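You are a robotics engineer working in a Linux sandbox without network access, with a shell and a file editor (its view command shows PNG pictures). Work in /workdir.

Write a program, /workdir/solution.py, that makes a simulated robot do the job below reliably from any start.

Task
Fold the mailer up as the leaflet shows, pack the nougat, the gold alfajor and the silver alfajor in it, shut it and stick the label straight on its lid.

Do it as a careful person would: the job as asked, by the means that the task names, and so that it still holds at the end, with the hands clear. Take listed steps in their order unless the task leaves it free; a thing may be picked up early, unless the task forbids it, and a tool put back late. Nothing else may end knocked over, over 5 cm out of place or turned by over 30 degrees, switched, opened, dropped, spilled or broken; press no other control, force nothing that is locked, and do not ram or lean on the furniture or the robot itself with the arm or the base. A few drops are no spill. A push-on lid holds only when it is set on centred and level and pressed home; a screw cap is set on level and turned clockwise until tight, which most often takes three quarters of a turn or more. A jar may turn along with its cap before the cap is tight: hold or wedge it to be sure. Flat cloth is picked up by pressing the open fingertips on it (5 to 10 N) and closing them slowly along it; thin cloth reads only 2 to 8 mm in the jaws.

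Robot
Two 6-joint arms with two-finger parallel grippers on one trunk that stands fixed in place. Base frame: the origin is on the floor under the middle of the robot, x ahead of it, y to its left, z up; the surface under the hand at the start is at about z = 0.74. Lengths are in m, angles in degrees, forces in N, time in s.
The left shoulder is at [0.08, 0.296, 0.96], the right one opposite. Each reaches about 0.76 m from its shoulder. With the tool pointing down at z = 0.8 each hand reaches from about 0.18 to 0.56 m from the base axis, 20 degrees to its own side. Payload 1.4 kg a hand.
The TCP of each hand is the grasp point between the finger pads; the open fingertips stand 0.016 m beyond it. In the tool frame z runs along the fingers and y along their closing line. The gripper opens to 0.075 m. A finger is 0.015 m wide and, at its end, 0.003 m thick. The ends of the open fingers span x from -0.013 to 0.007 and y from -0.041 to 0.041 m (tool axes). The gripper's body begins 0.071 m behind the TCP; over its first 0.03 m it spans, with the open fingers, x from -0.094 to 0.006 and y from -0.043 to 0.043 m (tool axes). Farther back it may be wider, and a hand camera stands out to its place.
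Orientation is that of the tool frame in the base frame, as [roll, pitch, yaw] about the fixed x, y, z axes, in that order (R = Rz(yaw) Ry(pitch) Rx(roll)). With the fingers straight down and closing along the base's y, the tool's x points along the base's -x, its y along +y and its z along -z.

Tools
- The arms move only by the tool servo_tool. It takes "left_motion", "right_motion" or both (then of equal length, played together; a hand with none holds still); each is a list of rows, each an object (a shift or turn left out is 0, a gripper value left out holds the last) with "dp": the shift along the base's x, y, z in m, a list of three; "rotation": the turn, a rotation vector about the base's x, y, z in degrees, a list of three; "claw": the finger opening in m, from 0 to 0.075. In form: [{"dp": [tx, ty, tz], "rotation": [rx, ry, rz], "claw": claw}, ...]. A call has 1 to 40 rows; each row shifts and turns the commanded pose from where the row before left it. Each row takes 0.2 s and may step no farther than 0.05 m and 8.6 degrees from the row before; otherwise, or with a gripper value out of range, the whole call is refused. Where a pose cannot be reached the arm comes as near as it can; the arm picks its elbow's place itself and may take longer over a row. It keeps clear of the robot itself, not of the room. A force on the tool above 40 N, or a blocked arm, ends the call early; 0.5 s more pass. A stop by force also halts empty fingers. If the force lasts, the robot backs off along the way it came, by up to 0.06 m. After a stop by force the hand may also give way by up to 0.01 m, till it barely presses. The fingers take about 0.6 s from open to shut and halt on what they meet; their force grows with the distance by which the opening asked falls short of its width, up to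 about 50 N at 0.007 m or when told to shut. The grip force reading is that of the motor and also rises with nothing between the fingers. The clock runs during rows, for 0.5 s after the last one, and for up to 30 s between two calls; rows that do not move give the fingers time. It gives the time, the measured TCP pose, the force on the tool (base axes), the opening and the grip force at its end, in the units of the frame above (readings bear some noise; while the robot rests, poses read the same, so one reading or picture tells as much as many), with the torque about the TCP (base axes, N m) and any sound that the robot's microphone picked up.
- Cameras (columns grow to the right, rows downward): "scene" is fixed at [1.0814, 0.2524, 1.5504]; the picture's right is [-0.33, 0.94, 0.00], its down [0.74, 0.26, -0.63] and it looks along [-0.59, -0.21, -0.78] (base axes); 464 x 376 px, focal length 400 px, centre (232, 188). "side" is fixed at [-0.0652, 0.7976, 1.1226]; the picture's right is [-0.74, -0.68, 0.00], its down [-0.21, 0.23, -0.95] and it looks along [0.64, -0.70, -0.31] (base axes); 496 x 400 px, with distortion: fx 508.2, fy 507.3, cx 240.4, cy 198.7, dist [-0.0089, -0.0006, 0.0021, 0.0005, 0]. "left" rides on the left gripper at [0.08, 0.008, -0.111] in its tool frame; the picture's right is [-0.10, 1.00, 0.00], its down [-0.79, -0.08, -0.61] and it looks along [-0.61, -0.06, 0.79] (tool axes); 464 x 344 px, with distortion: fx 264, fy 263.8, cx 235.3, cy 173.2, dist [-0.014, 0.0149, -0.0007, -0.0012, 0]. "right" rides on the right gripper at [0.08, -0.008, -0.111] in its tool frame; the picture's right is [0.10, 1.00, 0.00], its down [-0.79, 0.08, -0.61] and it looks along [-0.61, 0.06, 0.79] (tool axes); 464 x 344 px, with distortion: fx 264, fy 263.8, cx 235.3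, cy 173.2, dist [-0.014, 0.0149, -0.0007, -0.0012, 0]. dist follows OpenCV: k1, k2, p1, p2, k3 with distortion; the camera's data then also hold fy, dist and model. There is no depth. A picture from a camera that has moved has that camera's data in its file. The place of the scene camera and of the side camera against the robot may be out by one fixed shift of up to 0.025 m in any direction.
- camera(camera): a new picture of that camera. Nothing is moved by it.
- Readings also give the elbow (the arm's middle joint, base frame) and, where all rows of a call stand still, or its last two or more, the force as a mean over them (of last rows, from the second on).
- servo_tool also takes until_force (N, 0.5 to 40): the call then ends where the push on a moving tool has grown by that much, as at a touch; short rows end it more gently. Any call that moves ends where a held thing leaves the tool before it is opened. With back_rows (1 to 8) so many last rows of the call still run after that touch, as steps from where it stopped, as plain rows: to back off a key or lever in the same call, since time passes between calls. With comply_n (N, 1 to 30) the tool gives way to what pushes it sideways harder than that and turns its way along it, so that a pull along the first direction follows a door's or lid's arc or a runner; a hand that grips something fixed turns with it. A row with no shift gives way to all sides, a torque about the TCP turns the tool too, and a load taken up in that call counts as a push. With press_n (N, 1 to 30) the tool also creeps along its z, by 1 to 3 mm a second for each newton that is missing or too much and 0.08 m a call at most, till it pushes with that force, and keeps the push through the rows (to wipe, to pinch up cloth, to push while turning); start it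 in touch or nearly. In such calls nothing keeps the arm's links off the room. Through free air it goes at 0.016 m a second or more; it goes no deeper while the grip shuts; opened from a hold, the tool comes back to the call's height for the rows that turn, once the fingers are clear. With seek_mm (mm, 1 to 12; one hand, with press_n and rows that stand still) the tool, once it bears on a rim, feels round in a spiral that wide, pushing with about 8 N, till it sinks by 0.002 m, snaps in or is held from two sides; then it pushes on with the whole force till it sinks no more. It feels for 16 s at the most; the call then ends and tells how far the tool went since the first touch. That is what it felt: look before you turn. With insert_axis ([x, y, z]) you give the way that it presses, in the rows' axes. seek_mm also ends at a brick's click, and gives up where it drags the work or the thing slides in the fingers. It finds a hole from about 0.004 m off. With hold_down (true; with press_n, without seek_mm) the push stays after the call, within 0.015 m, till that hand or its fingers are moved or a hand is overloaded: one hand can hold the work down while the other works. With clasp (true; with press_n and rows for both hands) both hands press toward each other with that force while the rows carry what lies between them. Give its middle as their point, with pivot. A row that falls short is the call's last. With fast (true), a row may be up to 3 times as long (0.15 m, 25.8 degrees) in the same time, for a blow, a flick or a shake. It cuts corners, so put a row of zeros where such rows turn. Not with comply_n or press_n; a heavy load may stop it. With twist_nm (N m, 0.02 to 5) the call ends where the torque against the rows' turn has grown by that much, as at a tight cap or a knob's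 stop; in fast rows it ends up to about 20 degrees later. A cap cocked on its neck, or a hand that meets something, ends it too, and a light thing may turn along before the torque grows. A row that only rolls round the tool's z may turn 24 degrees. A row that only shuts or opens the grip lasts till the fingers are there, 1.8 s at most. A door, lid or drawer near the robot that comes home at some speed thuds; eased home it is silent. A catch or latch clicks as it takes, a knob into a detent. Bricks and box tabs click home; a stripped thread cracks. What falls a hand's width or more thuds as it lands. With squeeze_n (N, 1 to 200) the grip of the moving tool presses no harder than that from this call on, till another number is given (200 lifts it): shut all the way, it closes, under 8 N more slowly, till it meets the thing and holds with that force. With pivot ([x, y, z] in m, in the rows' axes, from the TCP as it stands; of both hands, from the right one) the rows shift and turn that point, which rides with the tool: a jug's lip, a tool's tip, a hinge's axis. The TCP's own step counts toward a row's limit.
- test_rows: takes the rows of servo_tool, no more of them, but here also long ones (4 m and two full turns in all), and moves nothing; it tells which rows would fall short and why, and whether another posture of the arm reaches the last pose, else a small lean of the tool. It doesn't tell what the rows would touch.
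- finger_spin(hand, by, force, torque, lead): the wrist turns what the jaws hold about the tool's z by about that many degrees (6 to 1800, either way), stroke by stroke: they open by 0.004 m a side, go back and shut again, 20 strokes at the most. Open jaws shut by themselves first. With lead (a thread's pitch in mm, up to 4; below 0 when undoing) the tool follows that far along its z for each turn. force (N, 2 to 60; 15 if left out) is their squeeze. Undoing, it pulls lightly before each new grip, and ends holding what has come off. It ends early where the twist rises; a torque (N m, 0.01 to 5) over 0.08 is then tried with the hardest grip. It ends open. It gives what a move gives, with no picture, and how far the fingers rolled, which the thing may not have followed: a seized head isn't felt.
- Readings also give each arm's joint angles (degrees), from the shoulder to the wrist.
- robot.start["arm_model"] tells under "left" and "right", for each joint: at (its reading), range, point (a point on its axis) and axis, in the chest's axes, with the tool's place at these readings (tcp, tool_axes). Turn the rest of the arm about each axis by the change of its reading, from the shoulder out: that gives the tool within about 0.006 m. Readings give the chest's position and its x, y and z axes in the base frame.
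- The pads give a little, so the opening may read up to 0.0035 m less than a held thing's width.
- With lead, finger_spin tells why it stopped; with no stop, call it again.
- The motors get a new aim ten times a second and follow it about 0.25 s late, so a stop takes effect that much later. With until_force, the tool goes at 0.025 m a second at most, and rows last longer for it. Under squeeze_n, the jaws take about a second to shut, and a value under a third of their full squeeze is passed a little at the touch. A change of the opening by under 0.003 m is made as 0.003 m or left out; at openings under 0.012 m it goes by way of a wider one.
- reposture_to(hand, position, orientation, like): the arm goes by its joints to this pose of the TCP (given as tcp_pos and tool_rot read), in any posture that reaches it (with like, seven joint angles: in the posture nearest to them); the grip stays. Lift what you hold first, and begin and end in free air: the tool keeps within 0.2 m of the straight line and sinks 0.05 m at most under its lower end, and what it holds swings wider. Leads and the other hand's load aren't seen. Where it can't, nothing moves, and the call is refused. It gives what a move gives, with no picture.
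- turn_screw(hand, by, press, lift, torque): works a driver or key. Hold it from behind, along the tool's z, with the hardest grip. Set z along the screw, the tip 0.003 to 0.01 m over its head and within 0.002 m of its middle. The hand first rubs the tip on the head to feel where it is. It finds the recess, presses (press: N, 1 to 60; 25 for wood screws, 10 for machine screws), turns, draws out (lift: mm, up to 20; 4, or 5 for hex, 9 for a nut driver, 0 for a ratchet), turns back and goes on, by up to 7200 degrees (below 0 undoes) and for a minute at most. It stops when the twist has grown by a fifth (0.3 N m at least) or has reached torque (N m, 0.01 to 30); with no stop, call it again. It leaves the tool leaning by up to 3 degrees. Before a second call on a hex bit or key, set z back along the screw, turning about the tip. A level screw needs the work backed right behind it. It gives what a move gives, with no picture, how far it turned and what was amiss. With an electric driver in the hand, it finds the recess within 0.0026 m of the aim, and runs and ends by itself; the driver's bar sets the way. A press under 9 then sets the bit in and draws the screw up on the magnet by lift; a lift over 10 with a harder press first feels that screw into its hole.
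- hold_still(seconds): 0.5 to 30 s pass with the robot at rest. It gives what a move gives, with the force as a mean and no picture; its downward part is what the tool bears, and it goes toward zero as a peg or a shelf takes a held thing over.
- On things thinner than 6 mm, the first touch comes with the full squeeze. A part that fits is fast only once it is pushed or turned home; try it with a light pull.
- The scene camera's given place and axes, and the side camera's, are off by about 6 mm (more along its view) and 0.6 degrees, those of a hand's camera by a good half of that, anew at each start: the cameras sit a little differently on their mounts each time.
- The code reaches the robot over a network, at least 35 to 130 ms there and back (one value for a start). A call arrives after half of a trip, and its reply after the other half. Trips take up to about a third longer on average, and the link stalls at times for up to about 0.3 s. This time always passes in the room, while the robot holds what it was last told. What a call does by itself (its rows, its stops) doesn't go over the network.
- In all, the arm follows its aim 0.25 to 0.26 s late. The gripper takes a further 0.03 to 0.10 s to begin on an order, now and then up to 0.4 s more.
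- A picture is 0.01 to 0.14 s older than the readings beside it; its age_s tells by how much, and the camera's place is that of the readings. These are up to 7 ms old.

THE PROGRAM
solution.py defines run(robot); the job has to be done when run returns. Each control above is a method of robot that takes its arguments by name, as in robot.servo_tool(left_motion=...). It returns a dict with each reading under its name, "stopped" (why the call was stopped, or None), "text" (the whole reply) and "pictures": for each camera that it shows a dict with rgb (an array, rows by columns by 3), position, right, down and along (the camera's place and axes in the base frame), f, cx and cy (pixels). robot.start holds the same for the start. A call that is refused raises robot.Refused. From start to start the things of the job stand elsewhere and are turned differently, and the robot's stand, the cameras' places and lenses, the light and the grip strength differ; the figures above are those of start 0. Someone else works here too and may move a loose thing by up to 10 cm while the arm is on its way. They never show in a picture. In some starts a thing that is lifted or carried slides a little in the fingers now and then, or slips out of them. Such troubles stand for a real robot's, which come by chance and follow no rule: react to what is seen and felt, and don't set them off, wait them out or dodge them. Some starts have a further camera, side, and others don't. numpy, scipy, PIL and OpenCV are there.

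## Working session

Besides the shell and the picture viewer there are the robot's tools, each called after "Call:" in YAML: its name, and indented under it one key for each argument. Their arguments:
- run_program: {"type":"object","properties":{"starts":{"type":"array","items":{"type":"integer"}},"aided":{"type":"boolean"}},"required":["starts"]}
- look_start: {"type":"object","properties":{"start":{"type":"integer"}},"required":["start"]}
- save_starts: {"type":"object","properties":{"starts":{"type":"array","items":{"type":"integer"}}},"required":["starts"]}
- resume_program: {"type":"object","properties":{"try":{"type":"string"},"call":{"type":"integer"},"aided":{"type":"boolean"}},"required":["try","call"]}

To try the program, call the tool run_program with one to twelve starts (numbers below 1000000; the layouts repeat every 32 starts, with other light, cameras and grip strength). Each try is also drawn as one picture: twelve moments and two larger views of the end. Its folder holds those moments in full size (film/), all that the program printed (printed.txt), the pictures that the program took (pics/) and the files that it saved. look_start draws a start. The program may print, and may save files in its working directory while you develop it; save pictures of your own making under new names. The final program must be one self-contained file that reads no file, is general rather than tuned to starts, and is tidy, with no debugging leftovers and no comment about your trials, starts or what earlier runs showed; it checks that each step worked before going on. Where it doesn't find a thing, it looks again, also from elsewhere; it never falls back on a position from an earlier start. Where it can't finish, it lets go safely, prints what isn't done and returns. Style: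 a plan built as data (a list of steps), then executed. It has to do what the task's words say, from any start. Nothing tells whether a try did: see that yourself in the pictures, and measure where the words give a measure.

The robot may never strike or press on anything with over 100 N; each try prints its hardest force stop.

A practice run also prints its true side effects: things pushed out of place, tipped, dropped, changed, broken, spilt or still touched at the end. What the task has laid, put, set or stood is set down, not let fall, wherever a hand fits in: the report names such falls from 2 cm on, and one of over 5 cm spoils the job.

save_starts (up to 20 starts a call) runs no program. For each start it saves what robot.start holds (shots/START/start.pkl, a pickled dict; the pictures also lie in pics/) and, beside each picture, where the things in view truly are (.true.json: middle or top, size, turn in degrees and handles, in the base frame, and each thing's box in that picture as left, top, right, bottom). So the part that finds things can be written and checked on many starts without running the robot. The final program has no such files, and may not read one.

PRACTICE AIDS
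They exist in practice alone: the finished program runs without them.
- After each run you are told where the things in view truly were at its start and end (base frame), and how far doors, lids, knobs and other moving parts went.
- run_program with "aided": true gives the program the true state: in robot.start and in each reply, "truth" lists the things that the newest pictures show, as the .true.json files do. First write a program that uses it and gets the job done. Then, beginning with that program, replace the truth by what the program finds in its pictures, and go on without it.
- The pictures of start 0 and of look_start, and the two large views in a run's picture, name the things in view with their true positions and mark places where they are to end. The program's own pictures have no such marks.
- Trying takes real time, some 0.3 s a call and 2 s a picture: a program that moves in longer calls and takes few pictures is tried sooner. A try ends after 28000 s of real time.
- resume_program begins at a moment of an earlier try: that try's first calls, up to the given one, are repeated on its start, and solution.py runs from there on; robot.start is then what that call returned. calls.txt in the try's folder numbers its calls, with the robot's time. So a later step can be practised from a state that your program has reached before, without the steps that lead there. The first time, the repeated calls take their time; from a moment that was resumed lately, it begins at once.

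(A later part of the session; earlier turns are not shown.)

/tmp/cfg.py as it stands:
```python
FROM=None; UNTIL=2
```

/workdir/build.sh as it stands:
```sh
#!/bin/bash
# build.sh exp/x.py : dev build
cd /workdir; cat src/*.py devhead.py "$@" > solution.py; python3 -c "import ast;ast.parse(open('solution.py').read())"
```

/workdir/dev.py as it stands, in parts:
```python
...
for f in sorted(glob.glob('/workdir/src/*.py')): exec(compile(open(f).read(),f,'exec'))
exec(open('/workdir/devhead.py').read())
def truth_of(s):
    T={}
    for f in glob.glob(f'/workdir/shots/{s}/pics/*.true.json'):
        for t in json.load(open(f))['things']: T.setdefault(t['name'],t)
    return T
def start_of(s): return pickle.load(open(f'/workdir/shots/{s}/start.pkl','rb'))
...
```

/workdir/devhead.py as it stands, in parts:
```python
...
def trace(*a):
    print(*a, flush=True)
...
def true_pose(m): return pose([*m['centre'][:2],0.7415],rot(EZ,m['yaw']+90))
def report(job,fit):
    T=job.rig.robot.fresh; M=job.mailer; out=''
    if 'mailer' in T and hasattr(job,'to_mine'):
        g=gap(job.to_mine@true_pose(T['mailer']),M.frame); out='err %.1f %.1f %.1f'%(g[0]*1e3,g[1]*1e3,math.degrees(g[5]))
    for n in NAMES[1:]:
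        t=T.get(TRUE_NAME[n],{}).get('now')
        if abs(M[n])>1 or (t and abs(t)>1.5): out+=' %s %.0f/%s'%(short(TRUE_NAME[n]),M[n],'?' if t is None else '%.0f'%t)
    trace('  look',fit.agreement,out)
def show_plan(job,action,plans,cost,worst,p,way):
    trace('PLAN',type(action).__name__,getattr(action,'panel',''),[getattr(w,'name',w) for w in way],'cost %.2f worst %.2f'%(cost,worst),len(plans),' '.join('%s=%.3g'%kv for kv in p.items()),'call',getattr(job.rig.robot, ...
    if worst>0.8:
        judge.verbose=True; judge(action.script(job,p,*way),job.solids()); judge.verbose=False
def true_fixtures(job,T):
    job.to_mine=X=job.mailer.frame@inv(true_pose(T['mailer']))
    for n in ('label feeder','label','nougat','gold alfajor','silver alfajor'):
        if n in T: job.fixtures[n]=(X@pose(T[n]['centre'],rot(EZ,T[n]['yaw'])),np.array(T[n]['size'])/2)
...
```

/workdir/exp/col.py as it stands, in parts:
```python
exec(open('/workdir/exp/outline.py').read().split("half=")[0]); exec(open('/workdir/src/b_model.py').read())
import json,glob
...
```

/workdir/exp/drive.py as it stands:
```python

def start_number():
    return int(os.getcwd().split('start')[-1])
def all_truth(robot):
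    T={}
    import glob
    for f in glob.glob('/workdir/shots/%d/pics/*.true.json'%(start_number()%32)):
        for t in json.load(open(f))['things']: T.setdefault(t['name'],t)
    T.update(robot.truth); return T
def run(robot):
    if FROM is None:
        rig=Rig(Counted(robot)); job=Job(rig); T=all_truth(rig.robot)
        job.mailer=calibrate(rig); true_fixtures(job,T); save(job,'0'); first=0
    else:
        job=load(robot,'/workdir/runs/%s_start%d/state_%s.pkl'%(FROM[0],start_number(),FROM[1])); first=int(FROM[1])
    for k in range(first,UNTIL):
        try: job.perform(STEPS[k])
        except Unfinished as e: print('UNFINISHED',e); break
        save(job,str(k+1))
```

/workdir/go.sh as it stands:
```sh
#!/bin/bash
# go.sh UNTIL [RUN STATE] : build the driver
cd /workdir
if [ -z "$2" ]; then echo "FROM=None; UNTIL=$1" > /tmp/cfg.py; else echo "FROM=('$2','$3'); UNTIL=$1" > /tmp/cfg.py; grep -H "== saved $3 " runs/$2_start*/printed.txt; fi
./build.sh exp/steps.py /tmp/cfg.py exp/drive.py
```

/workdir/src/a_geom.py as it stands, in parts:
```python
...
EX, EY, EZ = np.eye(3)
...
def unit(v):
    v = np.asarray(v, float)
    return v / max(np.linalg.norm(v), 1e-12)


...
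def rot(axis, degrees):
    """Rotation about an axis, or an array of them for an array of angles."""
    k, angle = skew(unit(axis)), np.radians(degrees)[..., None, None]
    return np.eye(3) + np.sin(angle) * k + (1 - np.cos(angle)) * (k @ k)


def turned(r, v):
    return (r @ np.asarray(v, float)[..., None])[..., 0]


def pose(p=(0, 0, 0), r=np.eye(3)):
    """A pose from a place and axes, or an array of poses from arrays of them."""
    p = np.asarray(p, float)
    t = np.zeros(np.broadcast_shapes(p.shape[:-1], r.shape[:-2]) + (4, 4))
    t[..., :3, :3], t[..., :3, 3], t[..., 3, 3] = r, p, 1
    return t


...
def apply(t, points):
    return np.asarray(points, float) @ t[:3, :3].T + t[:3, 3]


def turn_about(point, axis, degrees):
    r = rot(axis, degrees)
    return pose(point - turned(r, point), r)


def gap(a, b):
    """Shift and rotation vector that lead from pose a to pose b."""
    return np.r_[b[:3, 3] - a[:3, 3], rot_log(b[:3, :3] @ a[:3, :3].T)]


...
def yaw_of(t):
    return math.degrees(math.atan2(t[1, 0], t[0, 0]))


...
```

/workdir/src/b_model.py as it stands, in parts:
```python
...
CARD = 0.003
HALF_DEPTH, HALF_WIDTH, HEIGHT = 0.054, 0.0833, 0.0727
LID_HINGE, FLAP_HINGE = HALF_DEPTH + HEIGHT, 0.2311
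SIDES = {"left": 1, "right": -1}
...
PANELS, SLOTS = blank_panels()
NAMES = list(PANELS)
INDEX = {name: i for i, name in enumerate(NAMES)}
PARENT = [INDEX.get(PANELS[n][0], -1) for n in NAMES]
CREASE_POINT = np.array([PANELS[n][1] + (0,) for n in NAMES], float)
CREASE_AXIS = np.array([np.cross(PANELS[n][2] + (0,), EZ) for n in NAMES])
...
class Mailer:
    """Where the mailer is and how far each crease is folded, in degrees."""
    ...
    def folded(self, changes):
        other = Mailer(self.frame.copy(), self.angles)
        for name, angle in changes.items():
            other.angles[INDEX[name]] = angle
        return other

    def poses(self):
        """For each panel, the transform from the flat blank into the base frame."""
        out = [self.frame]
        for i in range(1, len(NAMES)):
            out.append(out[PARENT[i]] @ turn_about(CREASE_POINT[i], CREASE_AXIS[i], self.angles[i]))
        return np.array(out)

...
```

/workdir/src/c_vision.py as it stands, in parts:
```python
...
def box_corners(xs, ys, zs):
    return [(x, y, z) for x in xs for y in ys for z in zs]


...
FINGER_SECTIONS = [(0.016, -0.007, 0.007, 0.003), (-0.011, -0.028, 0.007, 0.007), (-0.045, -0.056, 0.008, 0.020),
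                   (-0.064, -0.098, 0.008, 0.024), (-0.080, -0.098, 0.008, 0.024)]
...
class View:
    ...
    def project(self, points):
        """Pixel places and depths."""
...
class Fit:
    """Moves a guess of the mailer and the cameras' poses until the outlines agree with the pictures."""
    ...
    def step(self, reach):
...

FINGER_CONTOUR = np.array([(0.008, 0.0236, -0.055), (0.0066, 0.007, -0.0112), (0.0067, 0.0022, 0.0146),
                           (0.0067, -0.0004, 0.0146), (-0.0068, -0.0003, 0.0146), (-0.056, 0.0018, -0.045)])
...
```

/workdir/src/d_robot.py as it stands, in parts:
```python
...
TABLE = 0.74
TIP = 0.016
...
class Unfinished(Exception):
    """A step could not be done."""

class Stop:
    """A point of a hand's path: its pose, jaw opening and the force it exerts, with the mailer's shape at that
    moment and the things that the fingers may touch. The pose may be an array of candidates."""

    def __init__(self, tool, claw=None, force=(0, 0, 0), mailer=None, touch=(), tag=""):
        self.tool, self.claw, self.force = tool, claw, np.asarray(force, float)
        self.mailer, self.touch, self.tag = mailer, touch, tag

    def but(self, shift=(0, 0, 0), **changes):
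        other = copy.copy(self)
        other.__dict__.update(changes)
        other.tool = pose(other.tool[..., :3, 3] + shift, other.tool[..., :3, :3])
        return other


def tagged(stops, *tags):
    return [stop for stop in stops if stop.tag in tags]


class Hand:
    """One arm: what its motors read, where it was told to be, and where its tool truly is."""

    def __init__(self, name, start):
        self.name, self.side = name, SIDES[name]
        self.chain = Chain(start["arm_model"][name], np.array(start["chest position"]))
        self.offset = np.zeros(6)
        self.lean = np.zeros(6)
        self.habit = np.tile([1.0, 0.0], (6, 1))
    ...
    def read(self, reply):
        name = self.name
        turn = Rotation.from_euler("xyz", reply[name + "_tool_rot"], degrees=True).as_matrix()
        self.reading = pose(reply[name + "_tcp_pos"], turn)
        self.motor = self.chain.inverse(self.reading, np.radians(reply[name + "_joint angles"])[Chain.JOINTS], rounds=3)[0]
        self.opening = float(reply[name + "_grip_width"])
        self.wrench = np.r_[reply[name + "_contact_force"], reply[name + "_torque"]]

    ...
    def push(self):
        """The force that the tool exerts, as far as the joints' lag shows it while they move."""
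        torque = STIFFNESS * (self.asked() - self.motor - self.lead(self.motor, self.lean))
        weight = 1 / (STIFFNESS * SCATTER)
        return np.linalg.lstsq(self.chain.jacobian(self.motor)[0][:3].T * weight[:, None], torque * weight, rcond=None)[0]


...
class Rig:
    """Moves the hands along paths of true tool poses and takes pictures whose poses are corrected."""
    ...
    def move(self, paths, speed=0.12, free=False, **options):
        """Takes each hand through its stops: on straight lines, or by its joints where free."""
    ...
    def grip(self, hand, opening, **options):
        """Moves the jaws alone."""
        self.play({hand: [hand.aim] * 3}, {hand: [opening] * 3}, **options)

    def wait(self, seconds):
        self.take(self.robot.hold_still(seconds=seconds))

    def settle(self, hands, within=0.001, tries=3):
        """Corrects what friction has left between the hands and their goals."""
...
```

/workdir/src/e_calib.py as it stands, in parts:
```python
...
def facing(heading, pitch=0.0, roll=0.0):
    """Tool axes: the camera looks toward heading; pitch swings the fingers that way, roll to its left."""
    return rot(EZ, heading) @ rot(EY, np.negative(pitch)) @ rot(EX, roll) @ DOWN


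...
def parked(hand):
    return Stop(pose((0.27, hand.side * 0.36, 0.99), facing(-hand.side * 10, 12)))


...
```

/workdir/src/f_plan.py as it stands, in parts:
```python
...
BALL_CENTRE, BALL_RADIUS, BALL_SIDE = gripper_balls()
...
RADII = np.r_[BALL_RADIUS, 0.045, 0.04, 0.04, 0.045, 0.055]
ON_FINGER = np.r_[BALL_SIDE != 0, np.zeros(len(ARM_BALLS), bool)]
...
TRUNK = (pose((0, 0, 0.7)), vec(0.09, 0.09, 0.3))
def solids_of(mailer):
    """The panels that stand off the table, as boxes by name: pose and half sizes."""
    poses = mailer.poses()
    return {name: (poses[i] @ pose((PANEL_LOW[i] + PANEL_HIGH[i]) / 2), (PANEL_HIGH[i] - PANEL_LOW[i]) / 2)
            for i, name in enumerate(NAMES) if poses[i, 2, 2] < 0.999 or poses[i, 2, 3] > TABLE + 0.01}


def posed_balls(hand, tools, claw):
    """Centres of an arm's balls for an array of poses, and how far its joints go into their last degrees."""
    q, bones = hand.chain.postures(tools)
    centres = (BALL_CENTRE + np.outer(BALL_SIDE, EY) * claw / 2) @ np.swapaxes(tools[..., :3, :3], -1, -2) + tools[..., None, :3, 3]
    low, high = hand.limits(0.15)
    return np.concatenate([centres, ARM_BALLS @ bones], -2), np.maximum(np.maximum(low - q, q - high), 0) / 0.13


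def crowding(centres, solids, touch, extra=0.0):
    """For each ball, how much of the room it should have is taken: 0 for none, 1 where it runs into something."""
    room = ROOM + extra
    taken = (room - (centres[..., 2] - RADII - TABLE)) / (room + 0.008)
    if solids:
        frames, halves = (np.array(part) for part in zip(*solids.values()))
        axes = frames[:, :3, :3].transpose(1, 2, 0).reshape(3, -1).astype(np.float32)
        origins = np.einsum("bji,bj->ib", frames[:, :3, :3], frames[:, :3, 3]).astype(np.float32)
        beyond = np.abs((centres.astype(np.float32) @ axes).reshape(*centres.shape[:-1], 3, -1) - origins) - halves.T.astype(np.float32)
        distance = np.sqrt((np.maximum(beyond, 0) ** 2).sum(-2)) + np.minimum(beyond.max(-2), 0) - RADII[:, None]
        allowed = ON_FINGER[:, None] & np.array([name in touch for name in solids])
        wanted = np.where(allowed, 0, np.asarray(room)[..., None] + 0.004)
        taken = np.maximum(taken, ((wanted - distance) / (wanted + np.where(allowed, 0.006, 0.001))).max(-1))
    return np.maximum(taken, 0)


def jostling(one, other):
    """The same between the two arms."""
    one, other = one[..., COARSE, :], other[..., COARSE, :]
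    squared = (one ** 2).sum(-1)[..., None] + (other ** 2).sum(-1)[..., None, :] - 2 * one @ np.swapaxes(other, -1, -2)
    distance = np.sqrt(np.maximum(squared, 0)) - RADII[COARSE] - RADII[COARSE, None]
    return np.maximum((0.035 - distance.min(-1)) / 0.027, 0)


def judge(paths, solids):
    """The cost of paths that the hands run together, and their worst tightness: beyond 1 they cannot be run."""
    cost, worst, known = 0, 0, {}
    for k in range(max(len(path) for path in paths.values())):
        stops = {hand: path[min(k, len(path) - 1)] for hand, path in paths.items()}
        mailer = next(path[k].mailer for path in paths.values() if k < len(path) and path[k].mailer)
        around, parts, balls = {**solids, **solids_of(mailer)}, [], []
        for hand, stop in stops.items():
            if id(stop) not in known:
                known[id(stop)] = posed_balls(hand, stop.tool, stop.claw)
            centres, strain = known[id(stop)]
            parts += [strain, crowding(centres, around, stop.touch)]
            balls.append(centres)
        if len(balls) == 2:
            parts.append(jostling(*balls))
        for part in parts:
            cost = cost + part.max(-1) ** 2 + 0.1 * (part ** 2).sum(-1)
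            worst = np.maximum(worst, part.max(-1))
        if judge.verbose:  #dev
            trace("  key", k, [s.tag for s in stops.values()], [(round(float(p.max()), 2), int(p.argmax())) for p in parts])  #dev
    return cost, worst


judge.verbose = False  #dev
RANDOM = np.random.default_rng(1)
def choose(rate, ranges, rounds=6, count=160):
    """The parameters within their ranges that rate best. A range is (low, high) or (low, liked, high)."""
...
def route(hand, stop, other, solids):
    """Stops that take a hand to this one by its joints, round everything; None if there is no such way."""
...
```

```bash
cd /workdir
python3 - <<'E'
import re
p='/workdir/src/d_robot.py'; s=open(p).read()
a=s.index('class Stop:'); b=s.index('class Hand:')
s=s[:a]+'''class Stop:
    """A point of a hand's path: its pose, its jaw opening, the force it exerts and what its fingers may touch.
    The pose may be an array of candidates."""

    def __init__(self, tool, claw=None, force=(0, 0, 0), touch=()):
        self.tool, self.claw, self.force, self.touch = tool, claw, np.asarray(force, float), touch

    def but(self, shift=(0, 0, 0), **changes):
        other = copy.copy(self)
        other.__dict__.update(changes)
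        other.tool = pose(other.tool[..., :3, 3] + shift, other.tool[..., :3, :3])
        return other

    def carried(self, motion):
        return self.but(tool=motion @ self.tool)

    def back(self, distance):
        """Drawn back along the fingers, without force."""
        return self.but(self.tool[..., :3, 2] * -distance, force=np.zeros(3))


'''+s[b:]
open(p,'w').write(s)

p='/workdir/src/f_plan.py'; s=open(p).read()
a=s.index('def judge('); b=s.index('judge.verbose = False')
s=s[:a]+'''class Moment:
    """A moment of a planned action: its phase, the mailer's shape, and the stops of the hands that move."""

    def __init__(self, phase, mailer, stops):
        self.phase, self.mailer, self.stops = phase, mailer, stops


def judge(script, solids):
    """The cost of a list of moments, and its worst tightness: beyond 1 it cannot be run."""
    cost, worst, placed = 0, 0, {}
    for moment in script:
        around, parts = {**solids, **solids_of(moment.mailer)}, []
        for hand, stop in moment.stops.items():
            centres, strain = posed_balls(hand, stop.tool, stop.claw)
            placed[hand] = (centres, stop.touch)
            parts.append(strain)
        parts += [crowding(centres, around, touch) for centres, touch in placed.values()]
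        if len(placed) == 2:
            parts.append(jostling(*(centres for centres, _ in placed.values())))
        for part in parts:
            cost = cost + part.max(-1) ** 2 + 0.1 * (part ** 2).sum(-1)
            worst = np.maximum(worst, part.max(-1))
        if judge.verbose and max(p.max() for p in parts) > judge.verbose:  #dev
            trace("  key", moment.phase, [h.name for h in moment.stops], [(round(float(p.max()), 2), int(p.argmax())) for p in parts], culprits(placed, around))  #dev
    return cost, worst


'''+s[b:]
s=s.replace('''    centres = (BALL_CENTRE + np.outer(BALL_SIDE, EY) * claw / 2) @ np.swapaxes''','''    centres = (BALL_CENTRE + np.outer(BALL_SIDE, EY) * np.asarray(claw)[..., None, None] / 2) @ np.swapaxes''')
open(p,'w').write(s)

p='/workdir/src/c_vision.py'; s=open(p).read()
a=s.index('FINGER_CONTOUR =')
s=s[:a]+'''def mismatch(views, mailer):
    """The area in m2 in which the views and the mailer's shape disagree on whether there is card."""
    area, poses = 0.0, mailer.poses()
    for view in views:
        drawn = np.zeros((view.height, view.width), np.uint8)
        for panel, outline in zip(poses, OUTLINES):
            pixels, depth = view.project(apply(panel, outline))
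            if depth.min() > 0.02:
                cv2.fillPoly(drawn, [np.round(pixels * 4).astype(np.int32)], 1, shift=2)
        teal, seen = view.teal, view.hidden == 0
        wrong = (seen & (drawn > 0) & (teal < 0.15)).sum() + (seen & (drawn == 0) & (teal > 0.6)).sum()
        area += wrong * (np.linalg.norm(view.pose[:3, 3] - mailer.frame[:3, 3]) / view.focal[0]) ** 2
    return area


'''+s[a:]
open(p,'w').write(s)
p='/workdir/src/b_model.py'; s=open(p).read()
s=s.replace('''CREASE_POINT = np''','''OUTLINES = [np.array([corner + (0,) for corner in PANELS[n][3]], float) for n in NAMES]
CREASE_POINT = np''')
s=s.replace('''    def poses(self):''','''    def moved(self, motion):
        return Mailer(motion @ self.frame, self.angles)

    def poses(self):''')
open(p,'w').write(s)
E
cat > src/g_job.py <<'E'


# ---------------------------------------------------------------- the job's state

class Job:
    """What is known of the mailer and the things round it, and the moves that every step needs."""

    def __init__(self, rig):
        self.rig, self.mailer = rig, None
        self.fixtures = {"trunk": TRUNK}
        self.kept = None

    def other(self, hand):
        return self.rig.left if hand is self.rig.right else self.rig.right

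    def solids(self):
        return dict(self.fixtures)

    def look(self, unsure=None, shift=0.006, turn=2.0):
        """Brings the mailer's place and creases up to date; unsure gives creases and the angles that they may have."""
        views = [self.rig.view(name) for name in self.rig.fixed[:1] + list(SIDES)]
        slack = {name: 2.5 for name in NAMES[1:] if abs(self.mailer[name]) > 1}
        for name, angles in (unsure or {}).items():
            expected = self.mailer[name]
            self.mailer = min((self.mailer.folded({name: angle}) for angle in [expected, *angles]),
                              key=lambda shape: mismatch(views, shape) + 3e-6 * abs(shape[name] - expected))
            slack[name] = 8
        fit = Fit(views, self.mailer, shift, turn, slack).run(16)
        self.mailer = fit.mailer
        report(self, fit)  #dev
        return fit

    def travel(self, stops):
        """Takes the hands to these stops through free air, one after the other."""
        waiting = list(stops)
        for _ in range(4):
            around = {**self.solids(), **solids_of(self.mailer)}
            for hand in waiting[:]:
                way = route(hand, stops[hand], self.other(hand), around)
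                if way:
                    self.rig.move({hand: way}, 0.25, free=True)
                    waiting.remove(hand)
            if not waiting:
                return
            aside = self.other(waiting[0])
            way = not self.kept and route(aside, parked(aside), waiting[0], around)
            if way:
                self.rig.move({aside: way}, 0.25, free=True)
                waiting += [aside] if aside in stops and aside not in waiting else []
        raise Unfinished("no free way for the hands")

    def play(self, script, phases, speed, **options):
        """Runs the moments of these phases."""
        moments = [moment for moment in script if moment.phase in phases.split()]
        paths = {hand: [] for moment in moments for hand in moment.stops}
        for moment in moments:
            for hand, path in paths.items():
                path.append(moment.stops.get(hand, path[-1] if path else Stop(hand.goal, None, hand.force)))
        done = self.rig.move(paths, speed, **options)
        show_move(self, phases, paths)  #dev
        return done

    def plan(self, action):
        """The best way of doing an action: its tightness, its parameters and its hands."""
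        plans = []
        for way in action.ways(self):
            plans.append((*choose(lambda p: judge(action.script(self, p, *way), self.solids()), action.ranges(self, *way)), way))
            if plans[-1][1] < 0.65:
                break
        cost, worst, p, way = min(plans, key=lambda plan: plan[0])
        show_plan(self, action, plans, cost, worst, p, way)  #dev
        return worst, p, way

    def perform(self, action):
        """Plans an action, takes the hands to its start, looks again and runs it."""
        worst, p, way = self.plan(action)
        if worst > 1.3:
            raise Unfinished("the hands cannot get at it")
        self.travel({hand: stop for hand, stop in action.script(self, p, *way)[0].stops.items() if not (self.kept and hand is self.kept.hand)})
        self.look()
        action.run(self, lambda: action.script(self, p, *way), *way)
E
cat > src/h_fold.py <<'E'


# ---------------------------------------------------------------- holding the mailer

NO_FORCE = np.zeros(3)
TILT = 10.0


def tool_at(point, axes, spot):
    """The pose that puts a spot of the tool at a point."""
    return pose(point - turned(axes, spot), axes)


def section(height):
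    """The corners of the shut fingers' cross section at that height over their tips."""
    heights, *sizes = np.array(FINGER_SECTIONS)[::-1].T
    back, front, thick = (np.interp(TIP - height, heights, size) for size in sizes)
    return np.array(box_corners((back, front), (-thick, thick), (TIP - height,)))


def foremost(axes, direction, corners=section(0)):
    """The spot of the shut fingertips that stands out most in a direction."""
    reach = turned(np.swapaxes(axes, -1, -2), direction) @ corners.T
    weight = np.exp((reach - reach.max(-1, keepdims=True)) / 0.0005)
    return weight @ corners / weight.sum(-1, keepdims=True)


def on_panel(mailer, panel, u, v, w=0.0):
    return apply(mailer.poses()[INDEX[panel]], np.stack(np.broadcast_arrays(u, v, w), -1))


def scaled(amount, direction):
    return np.asarray(amount)[..., None] * direction


def stop_of(script, phase, hand):
    return next(moment.stops[hand] for moment in reversed(script) if moment.phase == phase and hand in moment.stops)


class Press:
    """Holds a flat panel down with the shut fingertips."""

    def __init__(self, panel, us, vs):
        self.panel, self.us, self.vs = panel, us, vs

    def ranges(self, hand):
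        return {"hold u": self.us, "hold v": self.vs, "hold heading": (-140, 140), "hold pitch": (-10, 10, 50), "hold roll": (-35, 0, 35)}

    def script(self, job, p, hand):
        """Where the hand starts, and the moments up to the hold."""
        mailer = job.mailer
        axes = facing(yaw_of(mailer.frame) + p["hold heading"], p["hold pitch"], p["hold roll"])
        point = on_panel(mailer, self.panel, p["hold u"], p["hold v"], CARD / 2)
        down = Stop(tool_at(point, axes, foremost(axes, -EZ)), 0.0, -10 * EZ)
        return down.but(EZ * 0.04, force=NO_FORCE), [Moment("hold", mailer, {hand: down})]

    def take(self, job, script, hand):
        down = stop_of(script, "hold", hand)
        job.rig.move({hand: down.but(EZ * 0.006, force=NO_FORCE)}, 0.08)
        job.rig.move({hand: [down.but(force=NO_FORCE), down]}, 0.03)

    def leave(self, job, script, hand):
        down = stop_of(script, "hold", hand).but(force=NO_FORCE)
        job.rig.move({hand: [down, down.but(EZ * 0.01), down.but(EZ * 0.04)]}, 0.08)


def astride(mailer, panel, u, v, pitch, flip):
    """The tool's pose with the fingers coming down on either side of an upright panel, their tips at a point of it."""
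    normal = mailer.poses()[INDEX[panel], :3, 2]
    down = unit(normal * normal[2] - EZ)
    y = scaled(flip, normal)
    axes = np.stack(np.broadcast_arrays(np.cross(y, down), y, down), -1) @ rot(EY, np.negative(pitch))
    return tool_at(on_panel(mailer, panel, u, v), axes, EZ * TIP)


class Pinch:
    """Holds an upright panel by its faces, and presses the mailer down with it."""

    def __init__(self, panel, us, vs):
        self.panel, self.us, self.vs = panel, us, vs

    def ranges(self, hand):
        return {"hold u": self.us, "hold v": self.vs, "hold pitch": (-15, 20, 55), "hold flip": (-1, 1)}

    def script(self, job, p, hand):
        mailer = job.mailer
        tool = astride(mailer, self.panel, p["hold u"], p["hold v"], p["hold pitch"], np.where(p["hold flip"] < 0, -1, 1))
        around = Stop(tool, 0.03, touch=(self.panel,))
        return around.back(0.06), [Moment("around", mailer, {hand: around}), Moment("hold", mailer, {hand: around.but(claw=0.0, force=-5 * EZ, touch=("all",))})]

    def take(self, job, script, hand):
        job.play(script, "around", 0.08)
        job.rig.settle([hand], 0.0015, 2)
        job.rig.grip(hand, 0.0, squeeze_n=200)
        job.play(script, "hold", 0.04)

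    def leave(self, job, script, hand):
        job.rig.move({hand: Stop(hand.goal)}, 0.04)
        job.rig.grip(hand, 0.03)
        job.rig.move({hand: Stop(hand.goal).back(0.06)}, 0.08)


def tilting(mailer, side, degrees):
    """The motion that rolls the mailer about an edge of its base, so that this side comes off the table."""
    return turn_about(apply(mailer.frame, (0, -side * HALF_WIDTH, -CARD / 2)), mailer.frame[:3, 0], side * degrees)


# ---------------------------------------------------------------- folding

FULL_FOLD, OVERDRIVE = 140.0, 14.0
SET_SHARE = 0.6
DWELL = 7.0


def against(mailer, panel, place, axes, height):
    """The shut fingers against a panel's back; they cross its edge at this place of the blank, so high over their tips."""
    frame = mailer.poses()[INDEX[panel]]
    middle, normal = section(height).mean(0), frame[:3, 2]
    corners = np.vstack([section(0), section(height)]) - middle
    ahead = (turned(np.swapaxes(axes, -1, -2), normal) @ corners.T).max(-1) + CARD / 2
    return Stop(tool_at(apply(frame, place) - scaled(ahead, normal), axes, middle), 0.0, touch=(panel,))


class Crease:
    """Folds a panel as far as it goes with the shut fingers of one hand, so that it stays about upright.
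    The other hand holds the mailer. A subclass tells how the fingers get behind the panel."""

    height = 0.018

    def __init__(self, panel, hand, holds):
        self.panel, self.hand, self.holds = panel, hand, holds

    def ways(self, job):
        hands = [job.rig.hands[self.hand]] if self.hand else sorted(job.rig.hands.values(), key=lambda h: h.side * job.mailer.frame[1, 3])
        return [(hand, job.other(hand)) for hand in hands]

    def ranges(self, job, hand, holder):
        return {"heading": (-130, 130), "pitch": (-10, 15, 55), "roll": (-55, 55), "turn": (-70, 0, 70),
                "end pitch": (-10, 15, 55), "end roll": (-45, 0, 45), **self.places, **self.holds.ranges(holder)}

    def axes(self, job, p, angle):
        share = min(max(angle - self.begins, 0) / (110 - self.begins), 1)
        return facing(yaw_of(job.mailer.frame) + p["heading"] + share * p["turn"], p["pitch"] + share * (p["end pitch"] - p["pitch"]),
                      p["roll"] + share * (p["end roll"] - p["roll"]))

    def stop(self, job, p, angle):
        return against(job.mailer.folded({self.panel: angle}), self.panel, self.place(p), self.axes(job, p, angle), self.height)

    def script(self, job, p, hand, holder):
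        shape = lambda angle: job.mailer.folded({self.panel: angle})
        ready, hold = self.holds.script(job, p, holder)
        start, entry = self.entry(job, p, hand, holder, hold[-1].stops[holder])
        sweep = [Moment("sweep", shape(angle), {hand: self.stop(job, p, angle)}) for angle in np.linspace(self.begins, FULL_FOLD, 7)[1:]]
        past = self.stop(job, p, FULL_FOLD + OVERDRIVE).but(touch=("all",))
        off = self.stop(job, p, 100)
        return [Moment("start", job.mailer, {holder: ready, hand: start}), *hold, *entry, *sweep, Moment("sweep", shape(FULL_FOLD), {hand: past}),
                Moment("back", shape(120), {hand: self.stop(job, p, 120)}), Moment("back", shape(100), {hand: off}),
                Moment("back", shape(SET_SHARE * FULL_FOLD), {hand: off.back(0.06)})]

    def run(self, job, script, hand, holder):
        self.holds.take(job, script(), holder)
        script = script()
        self.enter(job, script, hand)
        job.play(script, "sweep", 0.05)
        job.rig.wait(DWELL)
        job.play(script, "back", 0.08)
        job.mailer = job.mailer.folded({self.panel: SET_SHARE * FULL_FOLD})
        self.holds.leave(job, script, holder)
        job.look({self.panel: range(0, 100, 10)})


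class CreaseFront(Crease):
    """The front wall juts out over the table's edge, so the fingers can go down past it and take it up."""

    places, begins = {"along": (-0.062, 0.062)}, 25

    def ranges(self, job, hand, holder):
        side = -hand.side
        return {**super().ranges(job, hand, holder), "heading": sorted((side * 70, side * 90, side * 110)), "turn": (-50, 0, 50),
                "roll": sorted((-side * 14, -side * 24, -side * 35)), "pitch": (-10, 10, 40)}

    def place(self, p):
        return scaled(p["along"], EY) - EX * (LID_HINGE - 0.004)

    def entry(self, job, p, hand, holder, hold):
        inward, axes = job.mailer.frame[:3, 0], self.axes(job, p, 0)

        def at(angle, push):
            shape = job.mailer.folded({self.panel: angle})
            point = on_panel(shape, self.panel, push - LID_HINGE, p["along"])
            return shape, {hand: Stop(tool_at(point, axes, foremost(axes, inward, section(0.015))), 0.0, touch=("all", "table"))}

        beside = at(0, -0.016)
        return beside[1][hand].but(EZ * 0.05), [Moment("beside", *beside), Moment("lift", *at(0, 0.01)), Moment("lift", *at(12, 0.012)), Moment("lift", *at(self.begins, 0.012))]

    def enter(self, job, script, hand):
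        job.play(script, "beside", 0.06)
        job.play(script, "lift", 0.04)


class CreaseUpright(Crease):
    """An ear of a wall that stands: the fingers come down behind it."""

    begins = 0

    def __init__(self, panel, hand, holds):
        super().__init__(panel, hand, holds)
        self.places = {"out": (0.03, 0.036, 0.04)}

    def place(self, p):
        u, v = np.sign(OUTLINES[INDEX[self.panel]][0, :2])
        return scaled(0.08 + p["out"], v * EY) + scaled(np.interp(p["out"], (0.025, 0.0488), (0.1228, 0.110)), u * EX)

    def entry(self, job, p, hand, holder, hold):
        behind = self.stop(job, p, job.mailer[self.panel] - 22).but(touch=())
        return behind.back(0.05), [Moment("behind", job.mailer, {hand: behind})]

    def enter(self, job, script, hand):
        job.play(script, "behind", 0.06)


class CreaseFlat(Crease):
    """An ear that lies on the table: the holding hand tilts the mailer, and the fingers go in under the ear."""

    places, begins = {"along": (0.072, 0.082, 0.095)}, 40

    def place(self, p):
        return scaled(p["along"], EX) + EY * SIDES[self.hand] * 0.1268

    def ranges(self, job, hand, holder):
        return {**super().ranges(job, hand, holder), "heading": (-25, 0, 25), "roll": sorted((-hand.side * 30, -hand.side * 42, -hand.side * 55))}

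    def entry(self, job, p, hand, holder, hold):
        tilt, axes = tilting(job.mailer, hand.side, TILT), self.axes(job, p, 0)
        tilted, inward = job.mailer.moved(tilt), -hand.side * job.mailer.frame[:3, 1]
        edge = apply(tilted.frame, self.place(p)) * (1, 1, 0) + EZ * (TABLE + 0.007)
        under = Stop(tool_at(edge + inward * 0.012, axes, foremost(axes, -EZ)), 0.0, touch=(self.panel,))
        beside = under.but(-inward * 0.03)
        return beside.but(EZ * 0.05), [
            Moment("tilt", tilted, {holder: hold.carried(tilt).but(force=-2 * EZ), hand: beside}), Moment("under", tilted, {hand: under}),
            Moment("level", job.mailer.folded({self.panel: self.begins}), {holder: hold, hand: self.stop(job, p, self.begins)})]

    def enter(self, job, script, hand):
        job.play(script, "tilt", 0.05)
        job.rig.view("scene"); job.rig.view(hand.name)  #dev
        job.play(script, "under", 0.04)
        job.play(script, "level", 0.04)
E
python3 - <<'E'
p='/workdir/src/f_plan.py'; s=open(p).read()
s=s.replace('''    taken = (room - (centres[..., 2] - RADII - TABLE)) / (room + 0.008)
''','''    taken = (room - (centres[..., 2] - RADII - TABLE)) / (room + 0.008) * ~(ON_FINGER & ("table" in touch))
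''')
s=s.replace('''        taken = np.maximum(taken, ((wanted - distance) / (wanted + np.where(allowed, 0.006, 0.001))).max(-1))''','''        share = (wanted - distance) / (wanted + np.where(allowed, 0.006, 0.001))
        taken = np.maximum(taken, (share * ~(ON_TIP[:, None] & ("all" in touch))).max(-1))''')
s=s.replace('''ROOM = ''','''ON_TIP = ON_FINGER & (np.resize(BALL_CENTRE[:, 2], len(RADII)) > -0.035)
ROOM = ''')
open(p,'w').write(s)
p='/workdir/devhead.py'; s=open(p).read()
s=s.replace('''    if worst>0.8:
        judge.verbose=True;''','''    if worst>0.7:
        judge.verbose=max(0.7,worst-0.15);''')
s+='''
def culprits(placed,around):
    out=[]
    for h,(c,touch) in placed.items():
        v={n:float(crowding(c,{n:b},touch+('table',)).max()) for n,b in around.items()}; v['table']=float(crowding(c,{},touch).max())
        n=max(v,key=v.get)
        if v[n]>0.6: out.append(h.name[0]+':'+n)
    return out
def show_move(job,phases,paths):
    trace('  %-7s'%phases,' '.join('%s off%s F%s'%(h.name[0],(gap(h.goal,h.tool())[:3]@job.mailer.frame[:3,:3]*1e3).round().astype(int),(h.push()@job.mailer.frame[:3,:3]).round(1)) for h in paths).replace('  ',' '),angles(job.rig))
'''
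open(p,'w').write(s)
E
cat > exp/steps.py <<'E'
STEPS=[CreaseFront("front",None,Press("base",(-0.01,0.025),(-0.07,0.07))),
       CreaseUpright("left front ear","left",Pinch("front",(-0.104,-0.1),(-0.06,-0.025))),
       CreaseUpright("right front ear","right",Pinch("front",(-0.104,-0.1),(0.025,0.06))),
       CreaseFlat("left back ear","left",Pinch("front",(-0.104,-0.1),(-0.06,-0.025))),
       ]
E
cat > exp/offline.py <<'E'
exec(open('/workdir/dev.py').read()); exec(open('/workdir/exp/steps.py').read())
def fake_job(s):
    st=start_of(s); T=truth_of(s)
    class R: start=st; Refused=Exception
    rig=Rig(R()); job=Job(rig); job.mailer=Mailer(true_pose(T['mailer'])); true_fixtures(job,T); return job
if __name__=='__main__':
  first,last=map(int,sys.argv[1].split(':'))
  for s in map(int,sys.argv[2:]):
    job=fake_job(s); print('start',s,job.mailer.frame[:2,3],round(yaw_of(job.mailer.frame)))
    for k,a in enumerate(STEPS[:last]):
        if k<first and not getattr(a,'keeps',False):
            job.mailer=job.mailer.folded(getattr(a,'result',None) or {a.panel:84}); continue
        t=time.time(); worst,p,way=job.plan(a); sc=a.script(job,p,*way)
        job.mailer=sc[-1].mailer
        if getattr(a,'keeps',False): job.kept=a.kept(job,sc,*way)
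        if getattr(a,'releases',False): job.kept=None
E
time python3 exp/offline.py 0:4 14 0 3 2>&1 | cut -c1-260
```

```text
start 14 [0.456 0.097] 5
PLAN CreaseFront front ['right', 'left'] cost 0.24 worst 0.06 1 heading=91.6 pitch=21 roll=-24.5 turn=-9.68 end pitch=20.8 end roll=-10.5 along=-0.044 hold u=0.0168 hold v=0.0417 hold heading=-37.8 hold pitch=4.07 hold roll=-27 call 0
PLAN CreaseUpright left front ear ['left', 'right'] cost 0.07 worst 0.02 1 heading=6.59 pitch=25.7 roll=-3.7 turn=-4.68 end pitch=20.9 end roll=-9.71 out=0.0356 hold u=-0.102 hold v=-0.0532 hold pitch=30.6 hold flip=-0.52 call 0
PLAN CreaseUpright right front ear ['right', 'left'] cost 0.09 worst 0.03 1 heading=-24.7 pitch=22.5 roll=19.6 turn=4.87 end pitch=13.4 end roll=18 out=0.0352 hold u=-0.103 hold v=0.0453 hold pitch=30.8 hold flip=0.396 call 0
PLAN CreaseFlat left back ear ['left', 'right'] cost 0.31 worst 0.38 1 heading=1.23 pitch=4.51 roll=-41.5 turn=-25.9 end pitch=10.4 end roll=-1.72 along=0.0778 hold u=-0.101 hold v=-0.0513 hold pitch=20.3 hold flip=-0.721 call 0
start 0 [0.406 0.216] 6
PLAN CreaseFront front ['right', 'left'] cost 0.20 worst 0.00 1 heading=91.6 pitch=17.7 roll=-25.1 turn=2.65 end pitch=30.1 end roll=-16.2 along=-0.026 hold u=0.0195 hold v=0.0415 hold heading=-49.3 hold pitch=7.21 hold roll=-20.6 call 0
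PLAN CreaseUpright left front ear ['left', 'right'] cost 0.07 worst 0.04 1 heading=-1.99 pitch=24.3 roll=-7.4 turn=-4.22 end pitch=20.5 end roll=-13.3 out=0.0353 hold u=-0.101 hold v=-0.0485 hold pitch=28.4 hold flip=-0.26 call 0
PLAN CreaseUpright right front ear ['right', 'left'] cost 0.09 worst 0.08 1 heading=-7.81 pitch=24.2 roll=25.7 turn=5.47 end pitch=15.4 end roll=16.3 out=0.0346 hold u=-0.101 hold v=0.0506 hold pitch=26 hold flip=0.423 call 0
PLAN CreaseFlat left back ear ['left', 'right'] cost 0.35 worst 0.42 1 heading=4.02 pitch=5 roll=-41 turn=-31.8 end pitch=13.8 end roll=8.16 along=0.0823 hold u=-0.1 hold v=-0.0275 hold pitch=20.9 hold flip=-0.0964 call 0
start 3 [0.443 0.083] -13
PLAN CreaseFront front ['right', 'left'] cost 0.41 worst 0.14 1 heading=96.5 pitch=17.5 roll=-25.2 turn=-24.3 end pitch=27.8 end roll=20.3 along=-0.0402 hold u=0.0199 hold v=0.0611 hold heading=-33.8 hold pitch=16 hold roll=-29.5 call 0
PLAN CreaseUpright left front ear ['left', 'right'] cost 0.05 worst 0.07 1 heading=12.2 pitch=22.1 roll=-14.1 turn=-3.57 end pitch=13.2 end roll=-12.3 out=0.0355 hold u=-0.102 hold v=-0.0582 hold pitch=26.5 hold flip=-0.86 call 0
PLAN CreaseUpright right front ear ['right', 'left'] cost 0.14 worst 0.08 1 heading=45.3 pitch=25 roll=-2.35 turn=-11.1 end pitch=23.8 end roll=15.7 out=0.035 hold u=-0.103 hold v=0.037 hold pitch=34.6 hold flip=0.783 call 0
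PLAN CreaseFlat left back ear ['left', 'right'] cost 0.81 worst 0.58 1 heading=0.61 pitch=11.6 roll=-30.1 turn=-25.8 end pitch=21.6 end roll=-1.73 along=0.0751 hold u=-0.101 hold v=-0.0388 hold pitch=20.1 hold flip=-0.202 call 0
real	0m28.287s
user	0m26.734s
sys	0m1.590s
```

```bash
cd /workdir && ./go.sh 4
```

```text
(no output)
```

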